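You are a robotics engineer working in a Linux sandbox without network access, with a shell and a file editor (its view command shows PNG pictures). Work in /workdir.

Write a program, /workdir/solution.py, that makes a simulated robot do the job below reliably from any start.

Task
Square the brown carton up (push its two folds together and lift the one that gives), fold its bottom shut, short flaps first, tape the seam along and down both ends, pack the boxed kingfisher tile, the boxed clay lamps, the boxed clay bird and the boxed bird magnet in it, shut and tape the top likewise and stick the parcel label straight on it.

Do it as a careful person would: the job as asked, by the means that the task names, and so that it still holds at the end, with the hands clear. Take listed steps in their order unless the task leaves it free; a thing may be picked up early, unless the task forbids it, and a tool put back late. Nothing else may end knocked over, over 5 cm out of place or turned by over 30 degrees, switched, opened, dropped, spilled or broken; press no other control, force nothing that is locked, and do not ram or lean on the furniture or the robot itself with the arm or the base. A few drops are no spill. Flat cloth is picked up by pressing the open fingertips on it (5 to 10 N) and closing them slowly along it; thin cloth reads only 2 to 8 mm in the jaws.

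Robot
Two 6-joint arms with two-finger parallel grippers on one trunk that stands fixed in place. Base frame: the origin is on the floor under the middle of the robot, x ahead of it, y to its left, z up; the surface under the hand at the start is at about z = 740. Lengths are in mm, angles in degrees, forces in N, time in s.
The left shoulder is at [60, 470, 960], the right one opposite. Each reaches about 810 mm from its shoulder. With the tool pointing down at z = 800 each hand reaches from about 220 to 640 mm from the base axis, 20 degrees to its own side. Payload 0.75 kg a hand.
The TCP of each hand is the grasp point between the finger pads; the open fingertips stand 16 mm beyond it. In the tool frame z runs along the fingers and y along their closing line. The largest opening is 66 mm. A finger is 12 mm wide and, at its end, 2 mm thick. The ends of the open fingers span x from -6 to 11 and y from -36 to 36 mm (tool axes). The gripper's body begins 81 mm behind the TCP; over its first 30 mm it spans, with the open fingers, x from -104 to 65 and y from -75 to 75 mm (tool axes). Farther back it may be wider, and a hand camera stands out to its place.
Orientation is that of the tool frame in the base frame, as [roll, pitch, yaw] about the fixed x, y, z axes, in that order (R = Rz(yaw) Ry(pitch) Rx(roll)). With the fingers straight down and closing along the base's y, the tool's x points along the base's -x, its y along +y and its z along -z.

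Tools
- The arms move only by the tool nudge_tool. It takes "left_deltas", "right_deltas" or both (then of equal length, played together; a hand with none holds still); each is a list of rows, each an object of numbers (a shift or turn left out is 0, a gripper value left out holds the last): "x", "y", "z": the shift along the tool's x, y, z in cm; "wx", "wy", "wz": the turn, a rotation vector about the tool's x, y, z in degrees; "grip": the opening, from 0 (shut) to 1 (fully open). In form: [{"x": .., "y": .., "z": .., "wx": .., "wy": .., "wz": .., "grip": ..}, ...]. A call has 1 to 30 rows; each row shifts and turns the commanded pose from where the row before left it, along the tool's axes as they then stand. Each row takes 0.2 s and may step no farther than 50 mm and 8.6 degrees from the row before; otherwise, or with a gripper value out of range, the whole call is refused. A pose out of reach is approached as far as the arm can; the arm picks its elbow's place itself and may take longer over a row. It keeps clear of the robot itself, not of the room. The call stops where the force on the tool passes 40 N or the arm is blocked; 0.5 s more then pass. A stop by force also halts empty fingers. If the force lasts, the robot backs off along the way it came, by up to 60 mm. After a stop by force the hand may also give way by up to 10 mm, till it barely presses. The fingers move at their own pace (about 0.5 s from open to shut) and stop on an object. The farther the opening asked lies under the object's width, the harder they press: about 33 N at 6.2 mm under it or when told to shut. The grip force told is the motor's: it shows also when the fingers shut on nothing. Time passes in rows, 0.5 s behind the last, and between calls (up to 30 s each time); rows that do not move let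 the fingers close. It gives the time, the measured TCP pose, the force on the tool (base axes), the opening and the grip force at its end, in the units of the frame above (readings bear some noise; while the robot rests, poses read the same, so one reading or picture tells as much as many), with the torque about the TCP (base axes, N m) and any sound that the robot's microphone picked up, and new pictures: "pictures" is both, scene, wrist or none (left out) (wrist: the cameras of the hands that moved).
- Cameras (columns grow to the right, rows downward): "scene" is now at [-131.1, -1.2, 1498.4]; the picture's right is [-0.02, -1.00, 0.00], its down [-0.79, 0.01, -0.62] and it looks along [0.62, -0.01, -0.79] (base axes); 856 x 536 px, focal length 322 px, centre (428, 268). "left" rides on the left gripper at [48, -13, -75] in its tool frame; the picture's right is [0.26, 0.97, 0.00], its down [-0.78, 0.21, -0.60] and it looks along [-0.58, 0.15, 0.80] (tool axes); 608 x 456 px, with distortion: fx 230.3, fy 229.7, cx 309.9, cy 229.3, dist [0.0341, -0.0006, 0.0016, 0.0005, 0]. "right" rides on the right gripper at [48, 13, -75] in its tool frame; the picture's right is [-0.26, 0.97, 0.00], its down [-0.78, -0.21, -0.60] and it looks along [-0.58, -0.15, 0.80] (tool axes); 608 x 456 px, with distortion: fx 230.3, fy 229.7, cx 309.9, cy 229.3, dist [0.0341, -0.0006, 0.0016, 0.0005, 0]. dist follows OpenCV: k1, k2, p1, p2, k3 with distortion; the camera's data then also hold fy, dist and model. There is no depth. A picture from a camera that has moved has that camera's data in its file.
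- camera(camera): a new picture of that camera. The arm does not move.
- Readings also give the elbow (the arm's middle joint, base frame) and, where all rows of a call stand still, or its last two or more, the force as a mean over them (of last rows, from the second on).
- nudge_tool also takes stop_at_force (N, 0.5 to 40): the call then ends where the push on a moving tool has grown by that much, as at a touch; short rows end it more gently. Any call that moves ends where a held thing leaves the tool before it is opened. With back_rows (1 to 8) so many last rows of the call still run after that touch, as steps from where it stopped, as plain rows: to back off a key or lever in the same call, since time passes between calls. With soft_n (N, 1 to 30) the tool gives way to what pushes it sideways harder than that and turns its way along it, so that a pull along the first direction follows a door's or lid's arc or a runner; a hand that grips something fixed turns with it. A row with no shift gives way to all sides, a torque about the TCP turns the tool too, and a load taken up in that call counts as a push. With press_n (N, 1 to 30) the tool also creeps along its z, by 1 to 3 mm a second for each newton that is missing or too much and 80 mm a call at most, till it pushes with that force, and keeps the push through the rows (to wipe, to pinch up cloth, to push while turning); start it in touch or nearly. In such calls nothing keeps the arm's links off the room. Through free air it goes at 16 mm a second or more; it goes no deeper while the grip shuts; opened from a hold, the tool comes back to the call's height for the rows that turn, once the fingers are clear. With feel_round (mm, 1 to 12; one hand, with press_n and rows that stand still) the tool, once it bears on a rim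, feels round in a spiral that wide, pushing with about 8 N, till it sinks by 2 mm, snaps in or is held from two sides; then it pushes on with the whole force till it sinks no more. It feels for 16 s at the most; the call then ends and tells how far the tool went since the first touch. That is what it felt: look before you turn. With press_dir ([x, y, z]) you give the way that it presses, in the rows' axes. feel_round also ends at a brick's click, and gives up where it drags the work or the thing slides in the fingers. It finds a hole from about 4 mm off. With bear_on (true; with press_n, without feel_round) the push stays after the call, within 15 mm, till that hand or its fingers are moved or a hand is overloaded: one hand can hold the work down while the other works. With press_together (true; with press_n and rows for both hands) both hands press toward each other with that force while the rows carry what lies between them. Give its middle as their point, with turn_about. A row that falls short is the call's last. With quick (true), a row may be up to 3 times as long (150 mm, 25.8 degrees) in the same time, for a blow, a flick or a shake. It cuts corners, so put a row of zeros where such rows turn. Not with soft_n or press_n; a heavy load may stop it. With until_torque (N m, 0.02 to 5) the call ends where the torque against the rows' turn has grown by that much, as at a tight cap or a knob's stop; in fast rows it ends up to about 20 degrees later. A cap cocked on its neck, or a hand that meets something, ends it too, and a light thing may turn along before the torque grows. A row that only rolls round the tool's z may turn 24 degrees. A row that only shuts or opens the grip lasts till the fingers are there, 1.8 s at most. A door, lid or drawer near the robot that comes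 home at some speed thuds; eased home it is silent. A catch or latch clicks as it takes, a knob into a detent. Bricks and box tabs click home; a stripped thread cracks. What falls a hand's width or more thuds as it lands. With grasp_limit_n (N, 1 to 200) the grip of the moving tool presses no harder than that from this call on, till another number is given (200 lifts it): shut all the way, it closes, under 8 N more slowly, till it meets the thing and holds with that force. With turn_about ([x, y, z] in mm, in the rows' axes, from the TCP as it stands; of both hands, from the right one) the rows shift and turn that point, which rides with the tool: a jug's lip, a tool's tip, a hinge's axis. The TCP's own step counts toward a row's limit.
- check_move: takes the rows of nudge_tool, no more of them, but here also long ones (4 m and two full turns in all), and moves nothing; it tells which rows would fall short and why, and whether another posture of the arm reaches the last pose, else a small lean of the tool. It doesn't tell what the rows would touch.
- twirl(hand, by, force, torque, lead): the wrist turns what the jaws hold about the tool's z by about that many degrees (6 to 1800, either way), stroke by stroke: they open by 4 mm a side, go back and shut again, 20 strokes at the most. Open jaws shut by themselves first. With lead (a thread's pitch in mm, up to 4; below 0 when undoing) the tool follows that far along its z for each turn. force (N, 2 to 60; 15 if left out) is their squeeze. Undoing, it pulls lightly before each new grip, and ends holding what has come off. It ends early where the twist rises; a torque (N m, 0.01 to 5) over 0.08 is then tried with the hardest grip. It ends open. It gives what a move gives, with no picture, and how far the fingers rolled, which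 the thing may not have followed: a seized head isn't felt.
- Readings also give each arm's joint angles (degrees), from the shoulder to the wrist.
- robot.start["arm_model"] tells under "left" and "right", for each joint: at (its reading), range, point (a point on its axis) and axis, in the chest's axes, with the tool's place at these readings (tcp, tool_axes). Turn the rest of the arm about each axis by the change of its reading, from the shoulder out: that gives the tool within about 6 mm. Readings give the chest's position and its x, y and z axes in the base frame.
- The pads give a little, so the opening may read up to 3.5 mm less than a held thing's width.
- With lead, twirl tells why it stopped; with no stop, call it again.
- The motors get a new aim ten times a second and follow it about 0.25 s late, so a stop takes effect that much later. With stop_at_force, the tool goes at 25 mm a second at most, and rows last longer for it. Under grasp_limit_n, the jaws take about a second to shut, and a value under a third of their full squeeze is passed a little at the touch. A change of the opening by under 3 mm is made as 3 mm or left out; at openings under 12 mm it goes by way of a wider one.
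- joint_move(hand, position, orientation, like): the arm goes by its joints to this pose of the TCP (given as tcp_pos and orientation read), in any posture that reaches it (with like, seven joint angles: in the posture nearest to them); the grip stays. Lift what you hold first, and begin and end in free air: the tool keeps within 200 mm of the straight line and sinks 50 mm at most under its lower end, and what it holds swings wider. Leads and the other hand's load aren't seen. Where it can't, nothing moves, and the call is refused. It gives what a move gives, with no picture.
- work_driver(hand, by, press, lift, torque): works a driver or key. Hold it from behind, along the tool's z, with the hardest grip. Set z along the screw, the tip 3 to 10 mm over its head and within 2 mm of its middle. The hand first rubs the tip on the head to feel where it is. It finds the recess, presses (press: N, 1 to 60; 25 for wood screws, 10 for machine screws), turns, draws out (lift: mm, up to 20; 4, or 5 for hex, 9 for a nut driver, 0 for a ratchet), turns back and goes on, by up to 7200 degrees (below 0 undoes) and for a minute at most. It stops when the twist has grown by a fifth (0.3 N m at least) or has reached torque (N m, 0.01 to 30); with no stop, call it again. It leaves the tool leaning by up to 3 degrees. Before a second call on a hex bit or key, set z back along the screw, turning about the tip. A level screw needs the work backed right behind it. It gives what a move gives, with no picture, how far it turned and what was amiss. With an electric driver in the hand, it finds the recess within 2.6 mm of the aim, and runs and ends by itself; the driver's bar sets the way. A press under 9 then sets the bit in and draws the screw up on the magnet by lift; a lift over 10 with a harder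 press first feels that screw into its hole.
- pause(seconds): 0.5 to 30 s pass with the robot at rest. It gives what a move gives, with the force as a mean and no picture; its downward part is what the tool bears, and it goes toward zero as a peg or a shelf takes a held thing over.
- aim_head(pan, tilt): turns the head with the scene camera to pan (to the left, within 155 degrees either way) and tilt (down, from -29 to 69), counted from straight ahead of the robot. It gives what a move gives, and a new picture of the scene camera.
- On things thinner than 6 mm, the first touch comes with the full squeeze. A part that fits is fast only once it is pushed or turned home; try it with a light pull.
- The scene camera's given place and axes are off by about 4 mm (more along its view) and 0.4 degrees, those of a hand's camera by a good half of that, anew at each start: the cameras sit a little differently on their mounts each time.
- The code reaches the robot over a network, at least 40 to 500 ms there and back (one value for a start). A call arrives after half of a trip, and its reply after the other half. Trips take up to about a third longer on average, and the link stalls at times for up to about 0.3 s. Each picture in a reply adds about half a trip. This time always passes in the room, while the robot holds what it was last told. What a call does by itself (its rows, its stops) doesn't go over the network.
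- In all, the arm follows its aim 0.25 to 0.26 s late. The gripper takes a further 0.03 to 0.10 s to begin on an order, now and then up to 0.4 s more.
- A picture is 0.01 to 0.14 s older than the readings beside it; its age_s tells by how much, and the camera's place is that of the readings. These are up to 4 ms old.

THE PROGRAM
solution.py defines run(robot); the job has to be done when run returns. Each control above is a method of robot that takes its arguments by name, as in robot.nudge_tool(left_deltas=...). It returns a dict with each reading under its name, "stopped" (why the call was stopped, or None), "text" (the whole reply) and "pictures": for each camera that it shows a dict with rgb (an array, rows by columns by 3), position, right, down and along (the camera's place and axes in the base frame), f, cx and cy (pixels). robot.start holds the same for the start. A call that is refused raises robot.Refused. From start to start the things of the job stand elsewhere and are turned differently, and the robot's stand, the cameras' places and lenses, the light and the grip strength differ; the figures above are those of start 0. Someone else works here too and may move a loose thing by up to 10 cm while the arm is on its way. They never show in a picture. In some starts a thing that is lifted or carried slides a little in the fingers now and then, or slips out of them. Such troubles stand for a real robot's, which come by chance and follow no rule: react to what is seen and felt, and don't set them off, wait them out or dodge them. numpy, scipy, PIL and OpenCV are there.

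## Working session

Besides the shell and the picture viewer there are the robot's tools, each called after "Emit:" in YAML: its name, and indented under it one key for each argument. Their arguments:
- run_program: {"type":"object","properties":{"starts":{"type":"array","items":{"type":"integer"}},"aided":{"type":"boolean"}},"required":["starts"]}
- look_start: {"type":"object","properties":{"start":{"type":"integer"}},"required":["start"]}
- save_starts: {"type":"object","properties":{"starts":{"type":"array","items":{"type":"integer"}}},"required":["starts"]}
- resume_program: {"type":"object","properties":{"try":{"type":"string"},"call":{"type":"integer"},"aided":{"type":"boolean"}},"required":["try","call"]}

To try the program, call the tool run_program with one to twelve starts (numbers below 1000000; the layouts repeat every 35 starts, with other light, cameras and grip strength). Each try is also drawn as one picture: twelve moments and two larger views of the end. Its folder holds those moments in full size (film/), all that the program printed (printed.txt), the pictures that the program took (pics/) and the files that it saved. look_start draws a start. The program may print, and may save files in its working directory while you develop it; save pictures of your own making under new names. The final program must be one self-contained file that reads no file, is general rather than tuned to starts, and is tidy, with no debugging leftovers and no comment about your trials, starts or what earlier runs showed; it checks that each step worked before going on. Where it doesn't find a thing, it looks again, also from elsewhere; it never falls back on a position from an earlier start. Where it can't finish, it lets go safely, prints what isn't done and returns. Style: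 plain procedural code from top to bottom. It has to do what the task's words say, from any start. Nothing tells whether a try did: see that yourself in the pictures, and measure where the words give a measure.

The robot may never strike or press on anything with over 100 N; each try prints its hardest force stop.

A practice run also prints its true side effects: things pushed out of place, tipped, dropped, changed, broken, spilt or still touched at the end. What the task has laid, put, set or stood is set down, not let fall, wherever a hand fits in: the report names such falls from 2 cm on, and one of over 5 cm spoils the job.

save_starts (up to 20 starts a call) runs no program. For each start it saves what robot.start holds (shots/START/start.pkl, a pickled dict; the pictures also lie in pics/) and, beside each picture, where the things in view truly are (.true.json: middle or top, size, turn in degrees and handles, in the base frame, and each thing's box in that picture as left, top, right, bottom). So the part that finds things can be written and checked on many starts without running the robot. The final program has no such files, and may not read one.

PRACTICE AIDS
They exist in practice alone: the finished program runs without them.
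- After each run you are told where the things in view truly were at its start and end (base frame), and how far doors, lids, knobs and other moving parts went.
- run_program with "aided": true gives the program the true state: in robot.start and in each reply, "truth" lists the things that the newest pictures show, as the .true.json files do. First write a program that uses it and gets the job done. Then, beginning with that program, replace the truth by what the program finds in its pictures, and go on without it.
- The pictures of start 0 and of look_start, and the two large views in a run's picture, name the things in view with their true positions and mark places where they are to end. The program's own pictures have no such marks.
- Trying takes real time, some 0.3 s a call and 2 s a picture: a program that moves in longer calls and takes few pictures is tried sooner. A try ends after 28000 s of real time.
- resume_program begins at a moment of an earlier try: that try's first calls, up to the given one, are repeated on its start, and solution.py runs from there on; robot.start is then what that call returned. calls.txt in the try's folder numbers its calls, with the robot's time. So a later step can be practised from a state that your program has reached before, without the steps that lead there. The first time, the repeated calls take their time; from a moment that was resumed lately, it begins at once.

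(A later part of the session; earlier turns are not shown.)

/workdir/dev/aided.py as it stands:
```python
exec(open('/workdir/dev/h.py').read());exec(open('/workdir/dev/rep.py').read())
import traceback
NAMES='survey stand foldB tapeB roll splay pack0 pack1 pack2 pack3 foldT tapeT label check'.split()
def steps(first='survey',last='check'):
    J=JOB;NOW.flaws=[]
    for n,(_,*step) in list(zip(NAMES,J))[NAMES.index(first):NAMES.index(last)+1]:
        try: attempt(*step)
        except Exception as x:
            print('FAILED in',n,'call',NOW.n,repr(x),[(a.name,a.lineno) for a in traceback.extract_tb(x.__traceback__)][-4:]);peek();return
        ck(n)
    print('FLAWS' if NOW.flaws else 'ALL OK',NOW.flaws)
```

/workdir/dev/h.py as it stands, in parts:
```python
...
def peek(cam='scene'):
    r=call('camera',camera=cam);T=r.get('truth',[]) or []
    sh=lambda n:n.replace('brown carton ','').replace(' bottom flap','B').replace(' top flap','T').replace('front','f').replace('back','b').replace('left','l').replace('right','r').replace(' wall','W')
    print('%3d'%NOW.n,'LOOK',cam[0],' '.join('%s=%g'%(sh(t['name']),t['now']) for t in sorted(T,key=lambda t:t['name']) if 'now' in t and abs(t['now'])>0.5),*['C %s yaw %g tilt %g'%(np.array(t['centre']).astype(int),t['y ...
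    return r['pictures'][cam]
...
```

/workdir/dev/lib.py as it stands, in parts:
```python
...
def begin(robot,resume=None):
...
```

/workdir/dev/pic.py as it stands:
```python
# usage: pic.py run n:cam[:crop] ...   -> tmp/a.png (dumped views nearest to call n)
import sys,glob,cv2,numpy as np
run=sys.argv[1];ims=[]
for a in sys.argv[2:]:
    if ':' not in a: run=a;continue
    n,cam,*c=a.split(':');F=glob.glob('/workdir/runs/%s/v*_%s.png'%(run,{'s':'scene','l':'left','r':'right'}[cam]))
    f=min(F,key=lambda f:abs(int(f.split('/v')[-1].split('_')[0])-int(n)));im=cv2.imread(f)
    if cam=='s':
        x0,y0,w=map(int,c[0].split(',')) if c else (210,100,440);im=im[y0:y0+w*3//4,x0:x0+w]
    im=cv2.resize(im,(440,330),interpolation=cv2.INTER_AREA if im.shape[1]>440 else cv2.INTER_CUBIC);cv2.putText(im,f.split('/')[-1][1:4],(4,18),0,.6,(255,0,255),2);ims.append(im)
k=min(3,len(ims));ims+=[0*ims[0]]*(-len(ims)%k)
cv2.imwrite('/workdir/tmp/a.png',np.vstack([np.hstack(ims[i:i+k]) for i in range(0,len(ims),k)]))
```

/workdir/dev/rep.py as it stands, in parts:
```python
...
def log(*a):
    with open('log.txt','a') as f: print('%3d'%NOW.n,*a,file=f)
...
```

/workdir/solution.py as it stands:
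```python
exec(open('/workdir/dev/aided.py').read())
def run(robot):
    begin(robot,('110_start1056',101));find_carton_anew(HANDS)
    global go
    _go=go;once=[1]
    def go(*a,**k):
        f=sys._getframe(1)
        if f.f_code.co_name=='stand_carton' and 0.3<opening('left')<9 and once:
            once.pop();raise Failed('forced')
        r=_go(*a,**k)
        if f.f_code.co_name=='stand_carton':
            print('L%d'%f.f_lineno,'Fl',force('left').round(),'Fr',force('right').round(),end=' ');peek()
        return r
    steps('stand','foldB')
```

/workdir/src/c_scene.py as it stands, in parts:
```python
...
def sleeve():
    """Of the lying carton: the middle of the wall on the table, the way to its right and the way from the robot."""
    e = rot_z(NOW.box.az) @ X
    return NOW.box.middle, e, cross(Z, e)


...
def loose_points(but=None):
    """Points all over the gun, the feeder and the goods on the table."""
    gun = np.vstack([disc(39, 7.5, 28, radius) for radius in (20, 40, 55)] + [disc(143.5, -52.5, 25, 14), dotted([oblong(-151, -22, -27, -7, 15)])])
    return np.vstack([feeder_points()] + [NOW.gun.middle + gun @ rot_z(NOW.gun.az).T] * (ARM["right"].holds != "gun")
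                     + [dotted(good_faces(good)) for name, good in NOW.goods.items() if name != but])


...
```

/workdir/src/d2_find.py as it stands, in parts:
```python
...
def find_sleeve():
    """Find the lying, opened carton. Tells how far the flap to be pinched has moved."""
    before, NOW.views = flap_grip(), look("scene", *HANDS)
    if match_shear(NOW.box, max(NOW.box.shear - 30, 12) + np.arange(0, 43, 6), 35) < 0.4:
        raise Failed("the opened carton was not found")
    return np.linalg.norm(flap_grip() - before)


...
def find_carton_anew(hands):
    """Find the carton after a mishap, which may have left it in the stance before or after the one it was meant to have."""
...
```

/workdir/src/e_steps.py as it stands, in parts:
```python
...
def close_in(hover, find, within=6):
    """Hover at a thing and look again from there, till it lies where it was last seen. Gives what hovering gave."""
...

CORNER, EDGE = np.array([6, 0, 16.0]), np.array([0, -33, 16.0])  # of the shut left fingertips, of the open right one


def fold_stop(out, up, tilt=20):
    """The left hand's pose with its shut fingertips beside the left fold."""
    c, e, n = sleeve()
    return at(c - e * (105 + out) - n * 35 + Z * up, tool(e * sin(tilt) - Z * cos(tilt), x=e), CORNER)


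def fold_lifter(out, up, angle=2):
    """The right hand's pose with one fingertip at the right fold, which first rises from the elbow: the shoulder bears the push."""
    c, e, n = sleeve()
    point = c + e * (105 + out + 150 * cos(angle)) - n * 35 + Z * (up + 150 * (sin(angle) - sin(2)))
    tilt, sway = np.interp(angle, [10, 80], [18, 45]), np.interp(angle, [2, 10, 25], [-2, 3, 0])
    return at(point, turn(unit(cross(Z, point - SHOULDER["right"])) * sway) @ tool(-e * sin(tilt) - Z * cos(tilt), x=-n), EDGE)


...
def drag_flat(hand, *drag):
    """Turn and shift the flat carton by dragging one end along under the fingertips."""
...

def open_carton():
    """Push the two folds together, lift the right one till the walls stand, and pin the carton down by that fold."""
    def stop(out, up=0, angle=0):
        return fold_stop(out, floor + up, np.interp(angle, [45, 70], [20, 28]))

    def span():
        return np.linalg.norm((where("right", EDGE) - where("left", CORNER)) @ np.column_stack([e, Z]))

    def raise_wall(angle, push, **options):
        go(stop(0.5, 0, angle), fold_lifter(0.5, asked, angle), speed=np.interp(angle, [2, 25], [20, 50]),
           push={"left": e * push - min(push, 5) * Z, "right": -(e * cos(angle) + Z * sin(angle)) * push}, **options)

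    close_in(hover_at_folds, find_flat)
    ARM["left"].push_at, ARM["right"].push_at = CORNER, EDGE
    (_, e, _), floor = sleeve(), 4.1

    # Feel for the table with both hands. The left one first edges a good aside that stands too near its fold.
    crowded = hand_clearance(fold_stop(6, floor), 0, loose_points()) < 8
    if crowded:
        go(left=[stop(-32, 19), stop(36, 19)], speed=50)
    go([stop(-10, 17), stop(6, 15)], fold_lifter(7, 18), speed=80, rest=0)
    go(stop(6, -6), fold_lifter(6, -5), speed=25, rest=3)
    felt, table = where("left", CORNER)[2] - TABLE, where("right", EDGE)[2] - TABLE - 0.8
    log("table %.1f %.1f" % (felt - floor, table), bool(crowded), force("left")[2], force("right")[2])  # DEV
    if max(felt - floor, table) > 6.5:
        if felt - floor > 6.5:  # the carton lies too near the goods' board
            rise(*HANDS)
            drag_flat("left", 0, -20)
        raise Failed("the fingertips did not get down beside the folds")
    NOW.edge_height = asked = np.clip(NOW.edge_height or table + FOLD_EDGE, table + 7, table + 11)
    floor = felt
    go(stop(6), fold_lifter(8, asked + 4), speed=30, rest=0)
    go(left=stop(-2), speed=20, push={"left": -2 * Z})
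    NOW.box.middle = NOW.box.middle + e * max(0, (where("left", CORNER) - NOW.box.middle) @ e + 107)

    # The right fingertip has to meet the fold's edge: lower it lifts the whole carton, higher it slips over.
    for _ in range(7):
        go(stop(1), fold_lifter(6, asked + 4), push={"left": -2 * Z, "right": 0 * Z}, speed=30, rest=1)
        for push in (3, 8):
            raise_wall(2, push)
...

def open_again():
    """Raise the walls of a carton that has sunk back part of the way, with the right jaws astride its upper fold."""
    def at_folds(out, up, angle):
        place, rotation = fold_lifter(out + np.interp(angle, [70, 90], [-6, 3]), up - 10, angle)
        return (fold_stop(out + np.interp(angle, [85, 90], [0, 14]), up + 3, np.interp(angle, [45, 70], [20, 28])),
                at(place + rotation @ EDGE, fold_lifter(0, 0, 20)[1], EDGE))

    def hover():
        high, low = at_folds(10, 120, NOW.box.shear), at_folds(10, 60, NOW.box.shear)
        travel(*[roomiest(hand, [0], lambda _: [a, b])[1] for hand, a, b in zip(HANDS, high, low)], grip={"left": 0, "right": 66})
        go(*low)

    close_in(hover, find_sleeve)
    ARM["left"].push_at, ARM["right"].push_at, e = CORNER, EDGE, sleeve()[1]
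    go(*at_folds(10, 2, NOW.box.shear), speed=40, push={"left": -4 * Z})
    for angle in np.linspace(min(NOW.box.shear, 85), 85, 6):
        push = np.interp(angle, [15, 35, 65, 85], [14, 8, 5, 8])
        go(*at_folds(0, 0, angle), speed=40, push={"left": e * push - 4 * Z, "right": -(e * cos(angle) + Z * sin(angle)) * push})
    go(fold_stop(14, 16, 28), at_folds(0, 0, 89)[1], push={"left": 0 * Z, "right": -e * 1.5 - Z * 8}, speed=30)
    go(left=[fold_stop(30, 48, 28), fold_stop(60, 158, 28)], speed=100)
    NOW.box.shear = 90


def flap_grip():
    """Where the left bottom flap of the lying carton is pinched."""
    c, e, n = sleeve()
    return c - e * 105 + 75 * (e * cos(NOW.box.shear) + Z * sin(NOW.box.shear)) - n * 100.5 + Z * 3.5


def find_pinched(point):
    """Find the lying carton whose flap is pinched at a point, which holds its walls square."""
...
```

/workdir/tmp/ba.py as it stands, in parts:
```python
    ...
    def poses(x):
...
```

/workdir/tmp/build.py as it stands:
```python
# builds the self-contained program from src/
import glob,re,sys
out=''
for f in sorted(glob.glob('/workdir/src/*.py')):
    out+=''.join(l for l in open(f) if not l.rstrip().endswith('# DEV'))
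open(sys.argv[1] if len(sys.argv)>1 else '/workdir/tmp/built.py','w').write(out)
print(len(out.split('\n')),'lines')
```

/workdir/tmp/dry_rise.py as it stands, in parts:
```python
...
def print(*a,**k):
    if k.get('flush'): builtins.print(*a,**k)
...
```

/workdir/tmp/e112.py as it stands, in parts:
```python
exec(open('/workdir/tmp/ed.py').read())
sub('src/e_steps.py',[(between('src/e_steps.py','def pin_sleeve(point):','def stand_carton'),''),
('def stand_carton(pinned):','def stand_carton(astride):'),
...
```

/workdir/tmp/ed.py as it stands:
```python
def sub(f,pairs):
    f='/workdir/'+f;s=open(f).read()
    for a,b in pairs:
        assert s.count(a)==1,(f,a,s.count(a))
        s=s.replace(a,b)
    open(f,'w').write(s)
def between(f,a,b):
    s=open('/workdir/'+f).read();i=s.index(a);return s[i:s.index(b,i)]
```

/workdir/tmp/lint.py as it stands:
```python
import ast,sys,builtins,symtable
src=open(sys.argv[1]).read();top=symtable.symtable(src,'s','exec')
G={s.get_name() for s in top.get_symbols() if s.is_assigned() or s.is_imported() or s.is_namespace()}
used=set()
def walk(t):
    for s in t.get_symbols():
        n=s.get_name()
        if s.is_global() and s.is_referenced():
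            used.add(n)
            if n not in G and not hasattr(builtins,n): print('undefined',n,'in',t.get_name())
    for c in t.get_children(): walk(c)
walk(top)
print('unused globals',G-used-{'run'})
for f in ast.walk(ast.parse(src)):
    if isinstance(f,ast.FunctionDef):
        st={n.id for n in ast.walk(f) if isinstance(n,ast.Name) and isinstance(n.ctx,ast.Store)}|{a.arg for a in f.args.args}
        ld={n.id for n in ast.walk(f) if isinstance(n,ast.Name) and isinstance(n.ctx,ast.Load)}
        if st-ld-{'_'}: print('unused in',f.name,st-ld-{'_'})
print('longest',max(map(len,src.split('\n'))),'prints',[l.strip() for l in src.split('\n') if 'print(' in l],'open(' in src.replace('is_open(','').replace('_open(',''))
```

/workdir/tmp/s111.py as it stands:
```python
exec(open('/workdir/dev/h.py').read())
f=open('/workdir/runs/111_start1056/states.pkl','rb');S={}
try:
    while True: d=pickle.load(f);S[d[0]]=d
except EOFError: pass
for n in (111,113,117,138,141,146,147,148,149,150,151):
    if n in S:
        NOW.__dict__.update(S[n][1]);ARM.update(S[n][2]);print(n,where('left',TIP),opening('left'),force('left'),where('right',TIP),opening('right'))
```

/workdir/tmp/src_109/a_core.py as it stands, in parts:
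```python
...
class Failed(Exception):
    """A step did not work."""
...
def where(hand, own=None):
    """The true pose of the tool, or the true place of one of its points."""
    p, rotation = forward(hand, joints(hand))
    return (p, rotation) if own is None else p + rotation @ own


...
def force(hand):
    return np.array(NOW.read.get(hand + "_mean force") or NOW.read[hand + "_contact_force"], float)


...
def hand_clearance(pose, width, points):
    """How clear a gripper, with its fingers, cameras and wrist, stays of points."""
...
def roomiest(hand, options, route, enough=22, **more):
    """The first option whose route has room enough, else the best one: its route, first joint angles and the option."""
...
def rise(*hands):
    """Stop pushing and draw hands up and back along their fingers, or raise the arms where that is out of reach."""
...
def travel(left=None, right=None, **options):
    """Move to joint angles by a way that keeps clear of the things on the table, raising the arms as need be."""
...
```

Emit:
resume_program:
  try: "110_start1056"
  call: 101
  aided: true

```text
start 1056: the program ran to its end; ended at 475 s after 125 calls; force stops 2, the hardest at 55 N; side effects: sh carton right is still touched; picture: runs/112_start1056/film.png
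truly, at the start (base frame, mm): brown carton middle [427.0, -9.0, 742.0], turned -101.0 degrees; boxed kingfisher tile middle [517.0, 422.0, 765.0], turned 169.0 degrees; brown carton inside top [383.0, -1.0, 818.0], turned -101.0 degrees; boxed clay lamps middle [443.0, 202.0, 767.0], turned -110.0 degrees; boxed clay bird middle [303.0, 224.0, 770.0], turned 126.0 degrees; boxed bird magnet middle [530.0, 298.0, 763.0], turned 32.0 degrees; parcel label middle [422.0, -487.0, 827.0], turned -99.0 degrees; brown carton back bottom flap middle [310.0, -139.0, 751.0], turned to 0.0 degrees (shut 90.0, open 0.0); brown carton back wall middle [398.0, -156.0, 751.0], turned to 178.0 degrees (shut 90.0, open 0.0); brown carton front bottom flap middle [340.0, 8.0, 742.0], turned to 0.0 degrees (shut 90.0, open 0.0); brown carton left bottom flap middle [350.0, 37.0, 748.0], turned to 0.0 degrees (shut 90.0, open 0.0); brown carton back top flap middle [485.0, -174.0, 751.0], turned to 0.0 degrees (shut 90.0, open 0.0); brown carton left wall middle [433.0, 20.0, 748.0], turned to 2.0 degrees (shut 90.0, open 0.0); brown carton front top flap middle [514.0, -27.0, 742.0], turned to 0.0 degrees (shut 90.0, open 0.0); brown carton left top flap middle [516.0, 3.0, 748.0], turned to 0.0 degrees (shut 90.0, open 0.0); blue tape gun middle [436.0, -355.0, 781.0], turned -9.0 degrees
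truly, at the end (base frame, mm): brown carton middle [472.0, 36.0, 742.0], turned -104.0 degrees; boxed kingfisher tile middle [518.0, 423.0, 765.0], turned 168.0 degrees; brown carton inside top [429.0, 47.0, 818.0], turned -104.0 degrees; boxed clay lamps middle [461.0, 245.0, 767.0], turned -105.0 degrees; boxed clay bird middle [303.0, 226.0, 770.0], turned 126.0 degrees; boxed bird magnet middle [530.0, 298.0, 763.0], turned 32.0 degrees; parcel label middle [422.0, -487.0, 827.0], turned -99.0 degrees; brown carton left bottom flap middle [400.0, 99.0, 786.0], turned to 1.9 degrees (shut 90.0, open 0.0); brown carton left wall middle [483.0, 79.0, 787.0], turned to 34.1 degrees (shut 90.0, open 0.0); brown carton right wall middle [430.0, -127.0, 784.0], turned to 34.1 degrees (shut 90.0, open 0.0); brown carton right bottom flap middle [348.0, -105.0, 784.0], turned to -0.1 degrees (shut 90.0, open 0.0); brown carton back wall middle [441.0, -84.0, 830.0], turned to 145.9 degrees (shut 90.0, open 0.0); brown carton back bottom flap middle [355.0, -62.0, 830.0], turned to 0.1 degrees (shut 90.0, open 0.0); brown carton front bottom flap middle [386.0, 58.0, 742.0], turned to 0.0 degrees (shut 90.0, open 0.0); order ware board middle [443.0, 296.0, 746.0], turned -95.0 degrees; brown carton right top flap middle [512.0, -148.0, 784.0], turned to 0.0 degrees (shut 90.0, open 0.0)
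truly, parts that move: brown carton back bottom flap turns from 90 (shut) to 0 (open) degrees: 0 at the start, 0 to 0.1 on the way, 0.1 at the end; brown carton back wall turns from 90 (shut) to 0 (open) degrees: 178 at the start, 90 to 178 on the way, 145.9 at the end; brown carton front bottom flap turns from 90 (shut) to 0 (open) degrees: 0 at the start, 0 to 0.9 on the way, 0 at the end; brown carton left bottom flap turns from 90 (shut) to 0 (open) degrees: 0 at the start, 0 to 3.4 on the way, 1.9 at the end; brown carton back top flap turns from 90 (shut) to 0 (open) degrees: 0 at the start, 0 to 0.1 on the way, 0.1 at the end; brown carton left wall turns from 90 (shut) to 0 (open) degrees: 2 at the start, 2 to 90 on the way, 34.1 at the end; brown carton front top flap turns from 90 (shut) to 0 (open) degrees: 0 at the start, 0 to 0.3 on the way, 0.3 at the end; brown carton left top flap turns from 90 (shut) to 0 (open) degrees: 0 at the start, -0.1 to 0 on the way, -0.1 at the end
111 STOPPED stopped in row 10 (left hand): the force on the tool passed its limit at 55 N (the readings are from after the stop); the commanded pose is now the me

111 MISHAP a move was stopped: stopped in row 10 (left hand): the force on the tool passed its limit at 55 N (the readings are from after the stop); the commanded pose is now the measured one [('open_again', 185)]

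138 MISHAP the opened carton was not found [('stand_carton', 232)]

172 MISHAP the fold did not give [('open_carton', 163)]
L238 Fl [-1.  2.  2.] Fr [ 0. -3. 16.] 205 LOOK s bW=90 fB=0.9 lB=1.4 lW=90 rW=90 C [460  25 742] yaw -106 tilt 1

207 MISHAP forced [('stand_carton', 247)]
224 STOPPED stopped in row 3 (left hand): the force on the tool passed its limit at 40 N (the readings are from after the stop); the commanded pose is now the mea

224 MISHAP a move was stopped: stopped in row 3 (left hand): the force on the tool passed its limit at 40 N (the readings are from after the stop); the commanded pose is now the measured one [('open_again', 188)]
FAILED in stand call 225 Failed('a move was stopped: stopped in row 3 (left hand): the force on the tool passed its limit at 40 N (the readings are from after the stop); the commanded pose is now the measured one') [('square_up', 9), ('open_again', 188), ('go', 10), ('go', 306)]
226 LOOK s bW=145.9 lB=1.9 lW=34.1 rW=34.1 C [472  36 742] yaw -104 tilt 0
```

```bash
cd /workdir && cp solution.py tmp/stub112.py; cp tmp/solution_109.py solution.py; cut -c1-125 runs/112_start1056/log.txt; sed -i 's/111_start/112_start/;s/for n in (.*):/for n in (110,111,112,126,127,128,129,130,131,132,133,134,135,187,188,189,190,191,192,193,194,195,222,223,224,225):/' tmp/s111.py; python tmp/s111.py; python dev/pic.py 112_start1056 110:s 110:l 138:s 138:r 147:s 221:l
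```

```text
105 find_carton_anew sleeve sh34 w 0.46 (0.22) at [452  33] -102 moved [17  8] 0 carton err [ 7.6 -6.6] 0.3 tilt 0
105 find_carton_anew sleeve sh40 w 0.66 (0.43) at [444  39] -102 moved [-8  6] -0 carton err [-0.8 -1. ] -0.1 tilt 0
110 find_sleeve sleeve sh42 w 0.57 (0.34) at [439  38] -102 moved [-4  0] 0 carton err [-5.1 -1.4] 0.2 tilt 0
111 MISHAP a move was stopped: stopped in row 10 (left hand): the force on the tool passed its limit at 55 N (the readings ar
121 find_carton_anew sleeve sh42 w 0.60 (0.37) at [441  38] -102 moved [2 0] -0 carton err [-4.2 -4.4] -0.9 tilt 0
121 find_carton_anew sleeve sh40 w 0.61 (0.38) at [442  41] -102 moved [1 3] 0 carton err [-3.5 -1.4] -0.7 tilt 0
126 find_sleeve sleeve sh37 w 0.57 (0.35) at [444  42] -101 moved [2 1] 1 carton err [-1.5 -0.5] -0.1 tilt 0
138 find_sleeve sleeve sh69 w 0.38 (0.20) at [444  25] -104 moved [  0 -17] -3 carton err [-7.3 -5.2] -0.3 tilt 0
138 MISHAP the opened carton was not found
146 find_carton_anew sleeve sh2 w 0.63 (0.39) at [451  26] -103 moved [7 1] 1 carton err [-0.  -4.5] 0.9 tilt 0
151 find_flat sleeve sh2 w 0.62 (0.38) at [455  23] -104 moved [ 4 -3] -1 carton err [ 4.  -7.5] -0.2 tilt 0
154 table -2.7 -4.0 True 6.63 7.32
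159 edge off 0.6 s359.1
169 span 358.6 -> 337.8 push 26
172 MISHAP the fold did not give
180 find_carton_anew sleeve sh20 w 0.57 (0.33) at [446  21] -104 moved [-10  -1] -0 carton err [-3.8 -3.5] -1.4 tilt 0
180 find_carton_anew sleeve sh15 w 0.62 (0.38) at [448  23] -103 moved [2 2] 1 carton err [-1.4 -1.5] -0.4 tilt 0
185 find_sleeve sleeve sh16 w 0.55 (0.32) at [446  23] -104 moved [-2  0] -0 carton err [-3.7 -1.5] -0.6 tilt 0
197 find_sleeve sleeve sh91 w 0.51 (0.30) at [453  19] -107 moved [ 7 -4] -3 carton err [-6.4 -5.7] -0.6 tilt 1
203 find_sleeve sleeve sh91 w 0.52 (0.32) at [454  18] -106 moved [ 0 -1] 1 carton err [-6.  -6.3] 0.2 tilt 1
207 MISHAP forced
217 find_carton_anew sleeve sh34 w 0.49 (0.25) at [471  21] -104 moved [17  3] 2 carton err [ 5.2 -5.1] 0.0 tilt 0
217 find_carton_anew sleeve sh39 w 0.63 (0.39) at [464  25] -104 moved [-7  4] -0 carton err [-1.8 -1.5] -0.1 tilt 0
222 find_sleeve sleeve sh40 w 0.59 (0.36) at [461  24] -104 moved [-3 -1] -0 carton err [-4.5 -2.5] -0.2 tilt 0
224 MISHAP a move was stopped: stopped in row 3 (left hand): the force on the tool passed its limit at 40 N (the readings are
110 [432.7 163.7 800.7] 0.0 [ 1.4 -0.4  2.7] [ 368.7 -138.9  894.9] 65.6
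111 [440.7 156.3 776.8] 2.6 [-11.9  12.1  36.2] [ 366.2 -143.5  841.3] 66.0
112 [438.9 156.9 777.8] 0.0 [ 0.8 -0.7 -1.7] [ 367.9 -142.1  843.7] 65.8
126 [432.1 166.4 800. ] 0.0 [0.9 0.  1.4] [ 368.3 -139.6  893.9] 65.6
127 [441.6 159.2 776.4] 0.0 [-11.8   9.2  37. ] [ 372.4 -144.9  829. ] 65.6
128 [443.5 141.7 775.9] 0.0 [-3.5  9.4 30.5] [ 371.  -130.2  826.7] 65.6
129 [443.7 141.4 775.7] 0.0 [-1.3  3.8 32.9] [ 373.8 -115.9  843. ] 65.6
130 [443.8 141.2 775.9] 0.0 [ 0.1  1.7 30.7] [378.3 -98.6 858.7] 65.6
131 [443.8 140.9 776.2] 0.0 [-2.3  2.7 30.5] [383.1 -78.1 869.5] 65.6
132 [443.9 140.7 776.3] 0.0 [-1.9  3.4 30.3] [386.5 -58.8 875.3] 65.6
133 [443.9 140.5 776.2] 0.0 [ 0.5  2.9 31.9] [391.1 -40.7 877.4] 65.6
134 [442.2 156.8 777.4] 0.0 [ 3.1 -7.  12.1] [392.2 -31.2 877.8] 65.6
135 [443.2 217.3 894.7] 0.0 [-0.  -0.5 -2.8] [392.4 -30.8 878. ] 65.6
187 [435.8 137.2 741.8] 0.0 [-2.2 17.3 12. ] [ 362.9 -179.5  776.3] 66.1
188 [437.6 136.8 743.7] 0.0 [-5.2 16.1 13.5] [ 365.9 -169.8  804.8] 66.1
189 [441.3 136.  749.8] 0.0 [-5.7 17.1 22.8] [ 372.4 -151.7  833. ] 66.1
190 [445.  148.8 743.5] 0.0 [-1.2 15.2 15.6] [ 382.3 -124.2  864.9] 66.0
191 [447.6 148.  744. ] 0.0 [ 3.7 14.1 12.3] [391.9 -86.2 890.5] 66.0
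192 [442.8 144.7 740.8] 0.0 [ 1.2 10.2  9.3] [398.2 -55.9 899.9] 65.0
193 [441.6 153.9 751.6] 0.0 [ 4.1 -2.6 -2.8] [399.8 -44.7 900.4] 64.8
194 [452.3 198.8 893.4] 0.0 [-0.1 -0.3 -2.7] [399.8 -44.2 900.5] 64.8
195 [452.3 198.8 893.4] 0.0 [ 0.8 -0.4 -2.2] [399.8 -44.2 900.5] 64.8
222 [458.8 151.1 798.8] 0.0 [0.6 0.5 2.1] [ 382.2 -155.   891.7] 65.6
223 [456.  151.5 747.3] 0.0 [-5.5  5.8 15.1] [ 380.4 -153.4  837.5] 65.8
224 [456.5 146.6 743. ] 0.2 [-0.5  1.3  2.6] [ 383.2 -151.9  833.4] 65.9
225 [455.7 145.3 745.2] 0.0 [ 0.8 -0.2 -2.5] [ 383.2 -152.   833.8] 65.8
```

View /workdir/tmp/a.png

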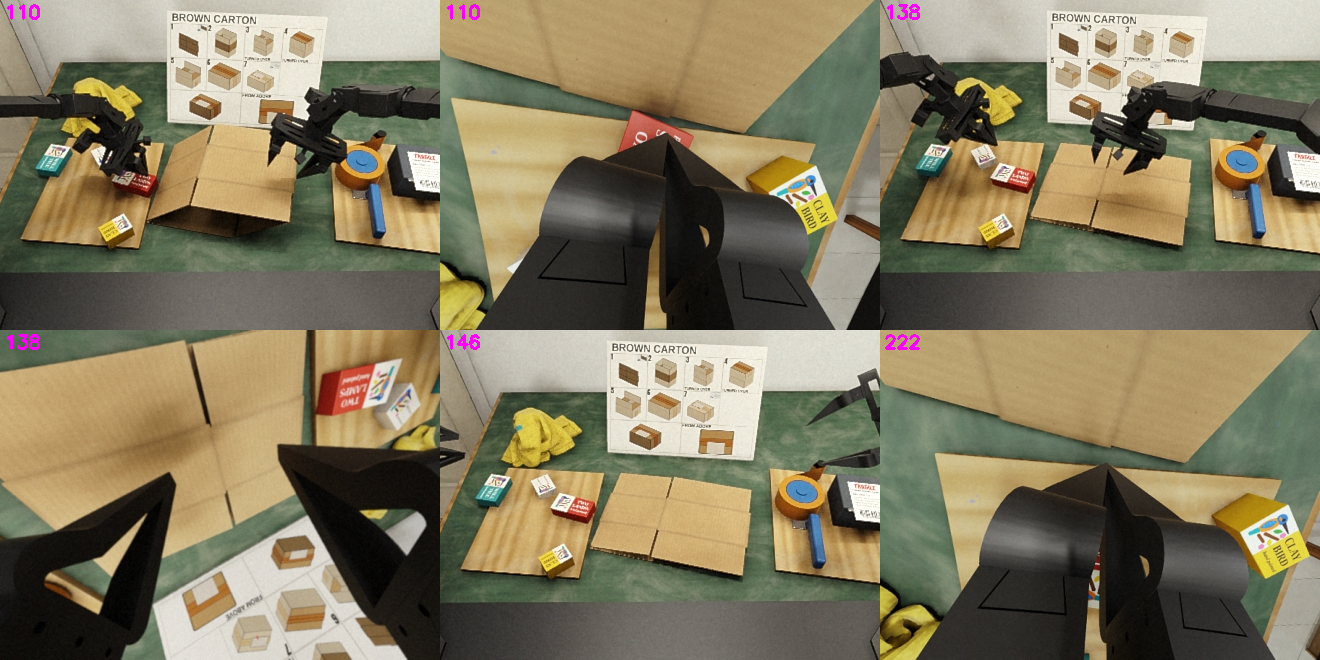

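```bash
cd /workdir && cat > tmp/e113.py <<'E'
exec(open('/workdir/tmp/ed.py').read())
sub('src/e_steps.py',[
('''def open_carton():''','''def feel_table(over, down):
    """Feel for the table beside the left fold while the right hand goes through two poses. Gives the height felt."""
    if hand_clearance(fold_stop(6, STOP_HEIGHT), 0, loose_points()) < 8:  # a good that stands too near is edged aside
        go(left=[fold_stop(out, STOP_HEIGHT + 19) for out in (-32, 36)], speed=50)
    go([fold_stop(-10, STOP_HEIGHT + 17), fold_stop(6, STOP_HEIGHT + 15)], over, speed=80, rest=0)
    go(fold_stop(6, STOP_HEIGHT - 6), down, speed=25, rest=3)
    return where("left", CORNER)[2] - TABLE


def open_carton():'''),
('''of the open right one
''','''of the open right one
STOP_HEIGHT = 4.1  # of that corner when the left fingertips stand on the table
'''),
(between('src/e_steps.py','    (_, e, _), floor = sleeve(), 4.1','    go(stop(6), fold_lifter(8'),'''    e, floor = sleeve()[1], feel_table(fold_lifter(7, 18), fold_lifter(6, -5))
    table = where("right", EDGE)[2] - TABLE - 0.8
    log("table %.1f %.1f" % (floor - STOP_HEIGHT, table), force("left")[2], force("right")[2])  # DEV
    if max(floor - STOP_HEIGHT, table) > 6.5:
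        if floor - STOP_HEIGHT > 6.5:  # the carton lies too near the goods' board
            rise(*HANDS)
            drag_flat("left", 0, -20)
        raise Failed("the fingertips did not get down beside the folds")
    NOW.edge_height = asked = np.clip(NOW.edge_height or table + FOLD_EDGE, table + 7, table + 11)
'''),
(between('src/e_steps.py','def open_again():','def flap_grip'),'''def open_again():
    """Raise the walls of a carton that has sunk back, and hold them square, with the right jaws astride its upper fold."""
    def astride(out, up, angle):
        place, rotation = fold_lifter(out + np.interp(angle, [70, 90], [-6, 3]), up - 10, angle)
        return at(place + rotation @ EDGE, fold_lifter(0, 0, 20)[1], EDGE)

    def hover(hand, width, *poses):
        travel(**{hand: roomiest(hand, [0], lambda _: list(poses))[1]}, grip={hand: width})
        go(**{hand: poses[1]})

    close_in(lambda: hover("right", 66, *[astride(10, up, NOW.box.shear) for up in (120, 60)]), find_sleeve)
    ARM["left"].push_at, ARM["right"].push_at, e = CORNER, EDGE, sleeve()[1]
    if NOW.box.shear < 65:
        hover("left", 0, fold_stop(8, 150), fold_stop(-10, 60))
        floor = feel_table(aim("right"), aim("right"))
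        find_sleeve()
        go(fold_stop(4, floor), astride(10, 2, NOW.box.shear), speed=40)
        for angle in np.linspace(NOW.box.shear, 85, 6):
            push = np.interp(angle, [15, 35, 65, 85], [12, 6, 4, 7])
            go(fold_stop(1, floor, np.interp(angle, [45, 70], [20, 28])), astride(0, 0, angle), speed=30,
               push={"left": e * push - 3 * Z, "right": -(e * cos(angle) + Z * sin(angle)) * push})
        go(fold_stop(14, floor + 14, 28), astride(0, 0, 89), push={"left": 0 * Z, "right": -e * 1.5 - Z * 8}, speed=30)
        go(left=[fold_stop(30, 48, 28), fold_stop(60, 158, 28)], speed=100)
    else:
        go(right=[astride(10, 2, NOW.box.shear), astride(0, 0, NOW.box.shear)], push={"right": -Z * 4}, speed=40)
        go(right=astride(0, 0, 89), push={"right": -e * 1.5 - Z * 8}, speed=30)
    NOW.box.shear = 90


''')])
E
python tmp/e113.py && sed -n 98,135p src/e_steps.py && cat > solution.py <<'E'
exec(open('/workdir/dev/aided.py').read())
def run(robot):
    begin(robot,('110_start1056',101));find_carton_anew(HANDS)
    global go,find_pinched
    _go=go;once=[1];_fp=find_pinched
    def find_pinched(p):
        if once: once.pop();raise Failed('forced')
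        _fp(p)
    def go(*a,**k):
        f=sys._getframe(1)
        r=_go(*a,**k)
        if f.f_code.co_name=='stand_carton':
            print('L%d'%f.f_lineno,'Fl',force('left').round(),'Fr',force('right').round(),end=' ');peek()
        return r
    steps('stand','foldB')
E
```

```text
def feel_table(over, down):
    """Feel for the table beside the left fold while the right hand goes through two poses. Gives the height felt."""
    if hand_clearance(fold_stop(6, STOP_HEIGHT), 0, loose_points()) < 8:  # a good that stands too near is edged aside
        go(left=[fold_stop(out, STOP_HEIGHT + 19) for out in (-32, 36)], speed=50)
    go([fold_stop(-10, STOP_HEIGHT + 17), fold_stop(6, STOP_HEIGHT + 15)], over, speed=80, rest=0)
    go(fold_stop(6, STOP_HEIGHT - 6), down, speed=25, rest=3)
    return where("left", CORNER)[2] - TABLE


def open_carton():
    """Push the two folds together, lift the right one till the walls stand, and pin the carton down by that fold."""
    def stop(out, up=0, angle=0):
        return fold_stop(out, floor + up, np.interp(angle, [45, 70], [20, 28]))

    def span():
        return np.linalg.norm((where("right", EDGE) - where("left", CORNER)) @ np.column_stack([e, Z]))

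    def raise_wall(angle, push, **options):
        go(stop(0.5, 0, angle), fold_lifter(0.5, asked, angle), speed=np.interp(angle, [2, 25], [20, 50]),
           push={"left": e * push - min(push, 5) * Z, "right": -(e * cos(angle) + Z * sin(angle)) * push}, **options)

    close_in(hover_at_folds, find_flat)
    ARM["left"].push_at, ARM["right"].push_at = CORNER, EDGE
    e, floor = sleeve()[1], feel_table(fold_lifter(7, 18), fold_lifter(6, -5))
    table = where("right", EDGE)[2] - TABLE - 0.8
    log("table %.1f %.1f" % (floor - STOP_HEIGHT, table), force("left")[2], force("right")[2])  # DEV
    if max(floor - STOP_HEIGHT, table) > 6.5:
        if floor - STOP_HEIGHT > 6.5:  # the carton lies too near the goods' board
            rise(*HANDS)
            drag_flat("left", 0, -20)
        raise Failed("the fingertips did not get down beside the folds")
    NOW.edge_height = asked = np.clip(NOW.edge_height or table + FOLD_EDGE, table + 7, table + 11)
    go(stop(6), fold_lifter(8, asked + 4), speed=30, rest=0)
    go(left=stop(-2), speed=20, push={"left": -2 * Z})
    NOW.box.middle = NOW.box.middle + e * max(0, (where("left", CORNER) - NOW.box.middle) @ e + 107)

    # The right fingertip has to meet the fold's edge: lower it lifts the whole carton, higher it slips over.
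    for _ in range(7):
```

Emit:
resume_program:
  try: "110_start1056"
  call: 101
  aided: true

```text
start 1056: the program ran to its end; ended at 493 s after 136 calls; force stops 0; side effects: none; picture: runs/113_start1056/film.png
truly, at the start (base frame, mm): brown carton middle [427.0, -9.0, 742.0], turned -101.0 degrees; boxed kingfisher tile middle [517.0, 422.0, 765.0], turned 169.0 degrees; brown carton inside top [383.0, -1.0, 818.0], turned -101.0 degrees; boxed clay lamps middle [443.0, 202.0, 767.0], turned -110.0 degrees; boxed clay bird middle [303.0, 224.0, 770.0], turned 126.0 degrees; boxed bird magnet middle [530.0, 298.0, 763.0], turned 32.0 degrees; parcel label middle [422.0, -487.0, 827.0], turned -99.0 degrees; brown carton back bottom flap middle [310.0, -139.0, 751.0], turned to 0.0 degrees (shut 90.0, open 0.0); brown carton back wall middle [398.0, -156.0, 751.0], turned to 178.0 degrees (shut 90.0, open 0.0); brown carton front bottom flap middle [340.0, 8.0, 742.0], turned to 0.0 degrees (shut 90.0, open 0.0); brown carton left bottom flap middle [350.0, 37.0, 748.0], turned to 0.0 degrees (shut 90.0, open 0.0); brown carton back top flap middle [485.0, -174.0, 751.0], turned to 0.0 degrees (shut 90.0, open 0.0); brown carton left wall middle [433.0, 20.0, 748.0], turned to 2.0 degrees (shut 90.0, open 0.0); brown carton front top flap middle [514.0, -27.0, 742.0], turned to 0.0 degrees (shut 90.0, open 0.0); brown carton left top flap middle [516.0, 3.0, 748.0], turned to 0.0 degrees (shut 90.0, open 0.0); blue tape gun middle [436.0, -355.0, 781.0], turned -9.0 degrees
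truly, at the end (base frame, mm): brown carton middle [358.0, 5.0, 866.0], turned -89.0 degrees; boxed kingfisher tile middle [520.0, 427.0, 765.0], turned 167.0 degrees; boxed clay lamps middle [455.0, 261.0, 767.0], turned -110.0 degrees; boxed clay bird middle [301.0, 235.0, 770.0], turned 124.0 degrees; boxed bird magnet middle [530.0, 302.0, 763.0], turned 31.0 degrees; parcel label middle [422.0, -487.0, 827.0], turned -99.0 degrees; brown carton right bottom flap middle [435.0, -63.0, 915.0], turned to 86.9 degrees (shut 90.0, open 0.0); brown carton left bottom flap middle [434.0, 75.0, 915.0], turned to 87.0 degrees (shut 90.0, open 0.0); brown carton right wall middle [436.0, -101.0, 866.0], turned to 90.0 degrees (shut 90.0, open 0.0); brown carton left wall middle [433.0, 113.0, 866.0], turned to 90.0 degrees (shut 90.0, open 0.0); brown carton front bottom flap middle [386.0, 5.0, 942.0], turned to 48.9 degrees (shut 90.0, open 0.0); blue tape gun middle [436.0, -355.0, 781.0], turned -9.0 degrees; order ware board middle [442.0, 302.0, 746.0], turned -97.0 degrees; brown carton back bottom flap middle [482.0, 7.0, 942.0], turned to 50.0 degrees (shut 90.0, open 0.0); label feeder middle [448.0, -491.0, 789.0], turned -99.0 degrees; packing ware board middle [427.0, -421.0, 746.0], turned -99.0 degrees
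truly, parts that move: brown carton back bottom flap turns from 90 (shut) to 0 (open) degrees: 0 at the start, -1.4 to 86.3 on the way, 50 at the end; brown carton back wall turns from 90 (shut) to 0 (open) degrees: 178 at the start, 45 to 178 on the way, 90 at the end; brown carton front bottom flap turns from 90 (shut) to 0 (open) degrees: 0 at the start, -1.4 to 84.3 on the way, 48.9 at the end; brown carton left bottom flap turns from 90 (shut) to 0 (open) degrees: 0 at the start, 0 to 137 on the way, 87 at the end; brown carton back top flap turns from 90 (shut) to 0 (open) degrees: 0 at the start, 0 to 4 on the way, 2.1 at the end; brown carton left wall turns from 90 (shut) to 0 (open) degrees: 2 at the start, 2 to 135 on the way, 90 at the end; brown carton front top flap turns from 90 (shut) to 0 (open) degrees: 0 at the start, 0 to 1.8 on the way, 0.5 at the end; brown carton left top flap turns from 90 (shut) to 0 (open) degrees: 0 at the start, 0 to 0 on the way, -0 at the end
L246 Fl [-2.  2.  2.] Fr [-1. -4. 16.] 138 LOOK s bW=93.2 lB=2.6 lW=86.8 rW=86.8 C [447  51 742] yaw -101 tilt 0
L255 Fl [-0.  2.  3.] Fr [-2. -2. -1.] 141 LOOK s bW=98.8 lB=1.8 lW=81.2 rW=81.2 C [447  46 753] yaw -102 tilt 6
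L256 Fl [-1.  3.  5.] Fr [-0. -2. 10.] 143 LOOK s bW=91.2 lB=2.4 lW=88.8 rW=88.8 C [447  45 742] yaw -102 tilt 0
L258 Fl [ 1. 10. -4.] Fr [-2. -6.  9.] 145 LOOK s bW=45 lB=3 lW=135 rW=135 C [442  19 817] yaw -101 tilt 46
L260 Fl [-2.  2.  2.] Fr [ 2.  2. -2.] 148 LOOK s bB=-1 bW=90.7 lB=0.6 lW=89.3 rW=89.3 C [445  43 742] yaw -101 tilt 0
L262 Fl [-1.  3.  2.] Fr [ 2.  2. -2.] 150 LOOK s bB=-1 bW=90.7 lW=89.3 rW=89.3 C [446  36 742] yaw -100 tilt 0

150 MISHAP forced [('stand_carton', 264)]
L246 Fl [-2.  2.  2.] Fr [1. 1. 0.] 178 LOOK s bB=-1 bW=90.8 lW=89.2 rW=89.2 C [446  36 742] yaw -100 tilt 0
L255 Fl [-1.  3.  2.] Fr [-1. -1. -2.] 181 LOOK s bB=-1 bW=90.7 lB=1.4 lW=89.3 rW=89.3 C [446  33 742] yaw -100 tilt 0
L256 Fl [-1.  3.  3.] Fr [ 0. -1. 10.] 183 LOOK s bB=-1 bW=90.1 lB=1.7 lW=89.9 rW=89.9 C [446  32 742] yaw -101 tilt 0
L258 Fl [ 0. 10. -3.] Fr [-3. -6. 10.] 185 LOOK s bB=-1.1 bW=45 lB=3.9 lW=135 rW=135 C [443   6 816] yaw -101 tilt 46
L260 Fl [-1.  1.  2.] Fr [ 1.  1. -2.] 188 LOOK s bB=-1.3 bW=90.6 lW=89.4 rW=89.4 C [445  30 742] yaw -100 tilt 0
L262 Fl [-1.  4.  2.] Fr [ 1.  2. -2.] 190 LOOK s bB=-1.3 bW=90.8 lW=89.2 rW=89.2 C [446  24 742] yaw -100 tilt 0
L267 Fl [-0.  2.  2.] Fr [-1. -4.  1.] 197 LOOK s bB=-1.3 bW=90.8 lW=89.2 rW=89.2 C [446  23 742] yaw -100 tilt 0
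L268 Fl [-1.  2.  3.] Fr [-1. -4.  2.] 199 LOOK s bB=-1.3 bW=90.9 lW=89.1 rW=89.1 C [446  23 742] yaw -100 tilt 0
L270 Fl [-7.  7.  1.] Fr [-3. -4.  2.] 202 LOOK s bB=-1.3 bW=93.4 lW=86.6 rW=86.6 C [321   4 852] yaw -87 tilt 67
L271 Fl [-6.  7. 13.] Fr [-3. -5.  6.] 204 LOOK s bB=-1.3 bW=94.3 lW=85.7 rW=85.7 C [327   4 855] yaw -87 tilt 71
L273 Fl [ 5. -6.  2.] Fr [3. 4. 1.] 207 LOOK s bB=1.1 bW=93.9 fB=-1.3 lW=86.1 rW=86.1 C [359   6 866] yaw -88 tilt 90
stand:212 foldB:237 ALL OK []
```

```bash
cd /workdir && python tmp/build.py solution.py && python tmp/lint.py solution.py; cp solution.py tmp/solution_114.py; rm -rf tmp/src_114; cp -r src tmp/src_114; diff tmp/solution_109.py solution.py | grep '^[<>]' | cut -c1-150 | tail -60
```

```text
2384 lines
unused globals {'pack'}
longest 165 prints ['print("The", hand, "hand could not be cleared:", reason)', 'print("Stopped:", reason)', 'print("Not done:", ", ".join(NOW.flaws + undone))'] False
>     table = where("right", EDGE)[2] - TABLE - 0.8
>     if max(floor - STOP_HEIGHT, table) > 6.5:
>         if floor - STOP_HEIGHT > 6.5:  # the carton lies too near the goods' board
<     floor = felt
> def open_again():
>     """Raise the walls of a carton that has sunk back, and hold them square, with the right jaws astride its upper fold."""
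>     def astride(out, up, angle):
>         place, rotation = fold_lifter(out + np.interp(angle, [70, 90], [-6, 3]), up - 10, angle)
>         return at(place + rotation @ EDGE, fold_lifter(0, 0, 20)[1], EDGE)
> 
>     def hover(hand, width, *poses):
>         travel(**{hand: roomiest(hand, [0], lambda _: list(poses))[1]}, grip={hand: width})
>         go(**{hand: poses[1]})
> 
>     close_in(lambda: hover("right", 66, *[astride(10, up, NOW.box.shear) for up in (120, 60)]), find_sleeve)
>     ARM["left"].push_at, ARM["right"].push_at, e = CORNER, EDGE, sleeve()[1]
>     if NOW.box.shear < 65:
>         hover("left", 0, fold_stop(8, 150), fold_stop(-10, 60))
>         floor = feel_table(aim("right"), aim("right"))
>         find_sleeve()
>         go(fold_stop(4, floor), astride(10, 2, NOW.box.shear), speed=40)
>         for angle in np.linspace(NOW.box.shear, 85, 6):
>             push = np.interp(angle, [15, 35, 65, 85], [12, 6, 4, 7])
>             go(fold_stop(1, floor, np.interp(angle, [45, 70], [20, 28])), astride(0, 0, angle), speed=30,
>                push={"left": e * push - 3 * Z, "right": -(e * cos(angle) + Z * sin(angle)) * push})
>         go(fold_stop(14, floor + 14, 28), astride(0, 0, 89), push={"left": 0 * Z, "right": -e * 1.5 - Z * 8}, speed=30)
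>         go(left=[fold_stop(30, 48, 28), fold_stop(60, 158, 28)], speed=100)
>     else:
>         go(right=[astride(10, 2, NOW.box.shear), astride(0, 0, NOW.box.shear)], push={"right": -Z * 4}, speed=40)
>         go(right=astride(0, 0, 89), push={"right": -e * 1.5 - Z * 8}, speed=30)
>     NOW.box.shear = 90
> 
> 
< def pin_sleeve(point):
<     """Press the right fingertip down on the upper right edge of the carton that is pinched at a point."""
<     ARM["right"].push_at = EDGE
<     find_pinched(point)
<     poses = [fold_lifter(-4, FOLD_EDGE + up, NOW.box.shear) for up in (100, 55, 0)]
<     travel(right=roomiest("right", [0], lambda _: poses)[1], grip={"right": 66})
<     go(right=poses[1])
<     go(right=poses[2], speed=35, push={"right": -Z * 11})
< 
< 
< def stand_carton(pinned):
> def stand_carton(astride):
<     if not pinned:
<         pin_sleeve(point)
>     if astride:  # the lower right fingertip steps up onto the fold
>         go(right=[fold_lifter(10, 45, 89), fold_lifter(-2, 60, 89)], speed=70, push={"right": 0 * Z})
>         go(right=fold_lifter(-2, FOLD_EDGE, 89), speed=35, push={"right": -Z * 11})
<         pinned = NOW.box.shear < 10
<         if pinned:
>         half_open = NOW.box.shear >= FLAT
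>         if half_open:
>             open_again()
>         else:
<         stand_carton(pinned)
>         stand_carton(astride=half_open)
>         if hasattr(NOW, "goods") and NOW.box.stance == "sleeve" and tips[hand][2] < TABLE + 110 and aim(hand)[1][0, 2] > 0.45:
>             go(**{hand: shifted(hand, Z * 45 - sleeve()[2] * 50)}, speed=80, push={hand: 0 * Z})  # out of the lying carton's mouth
```

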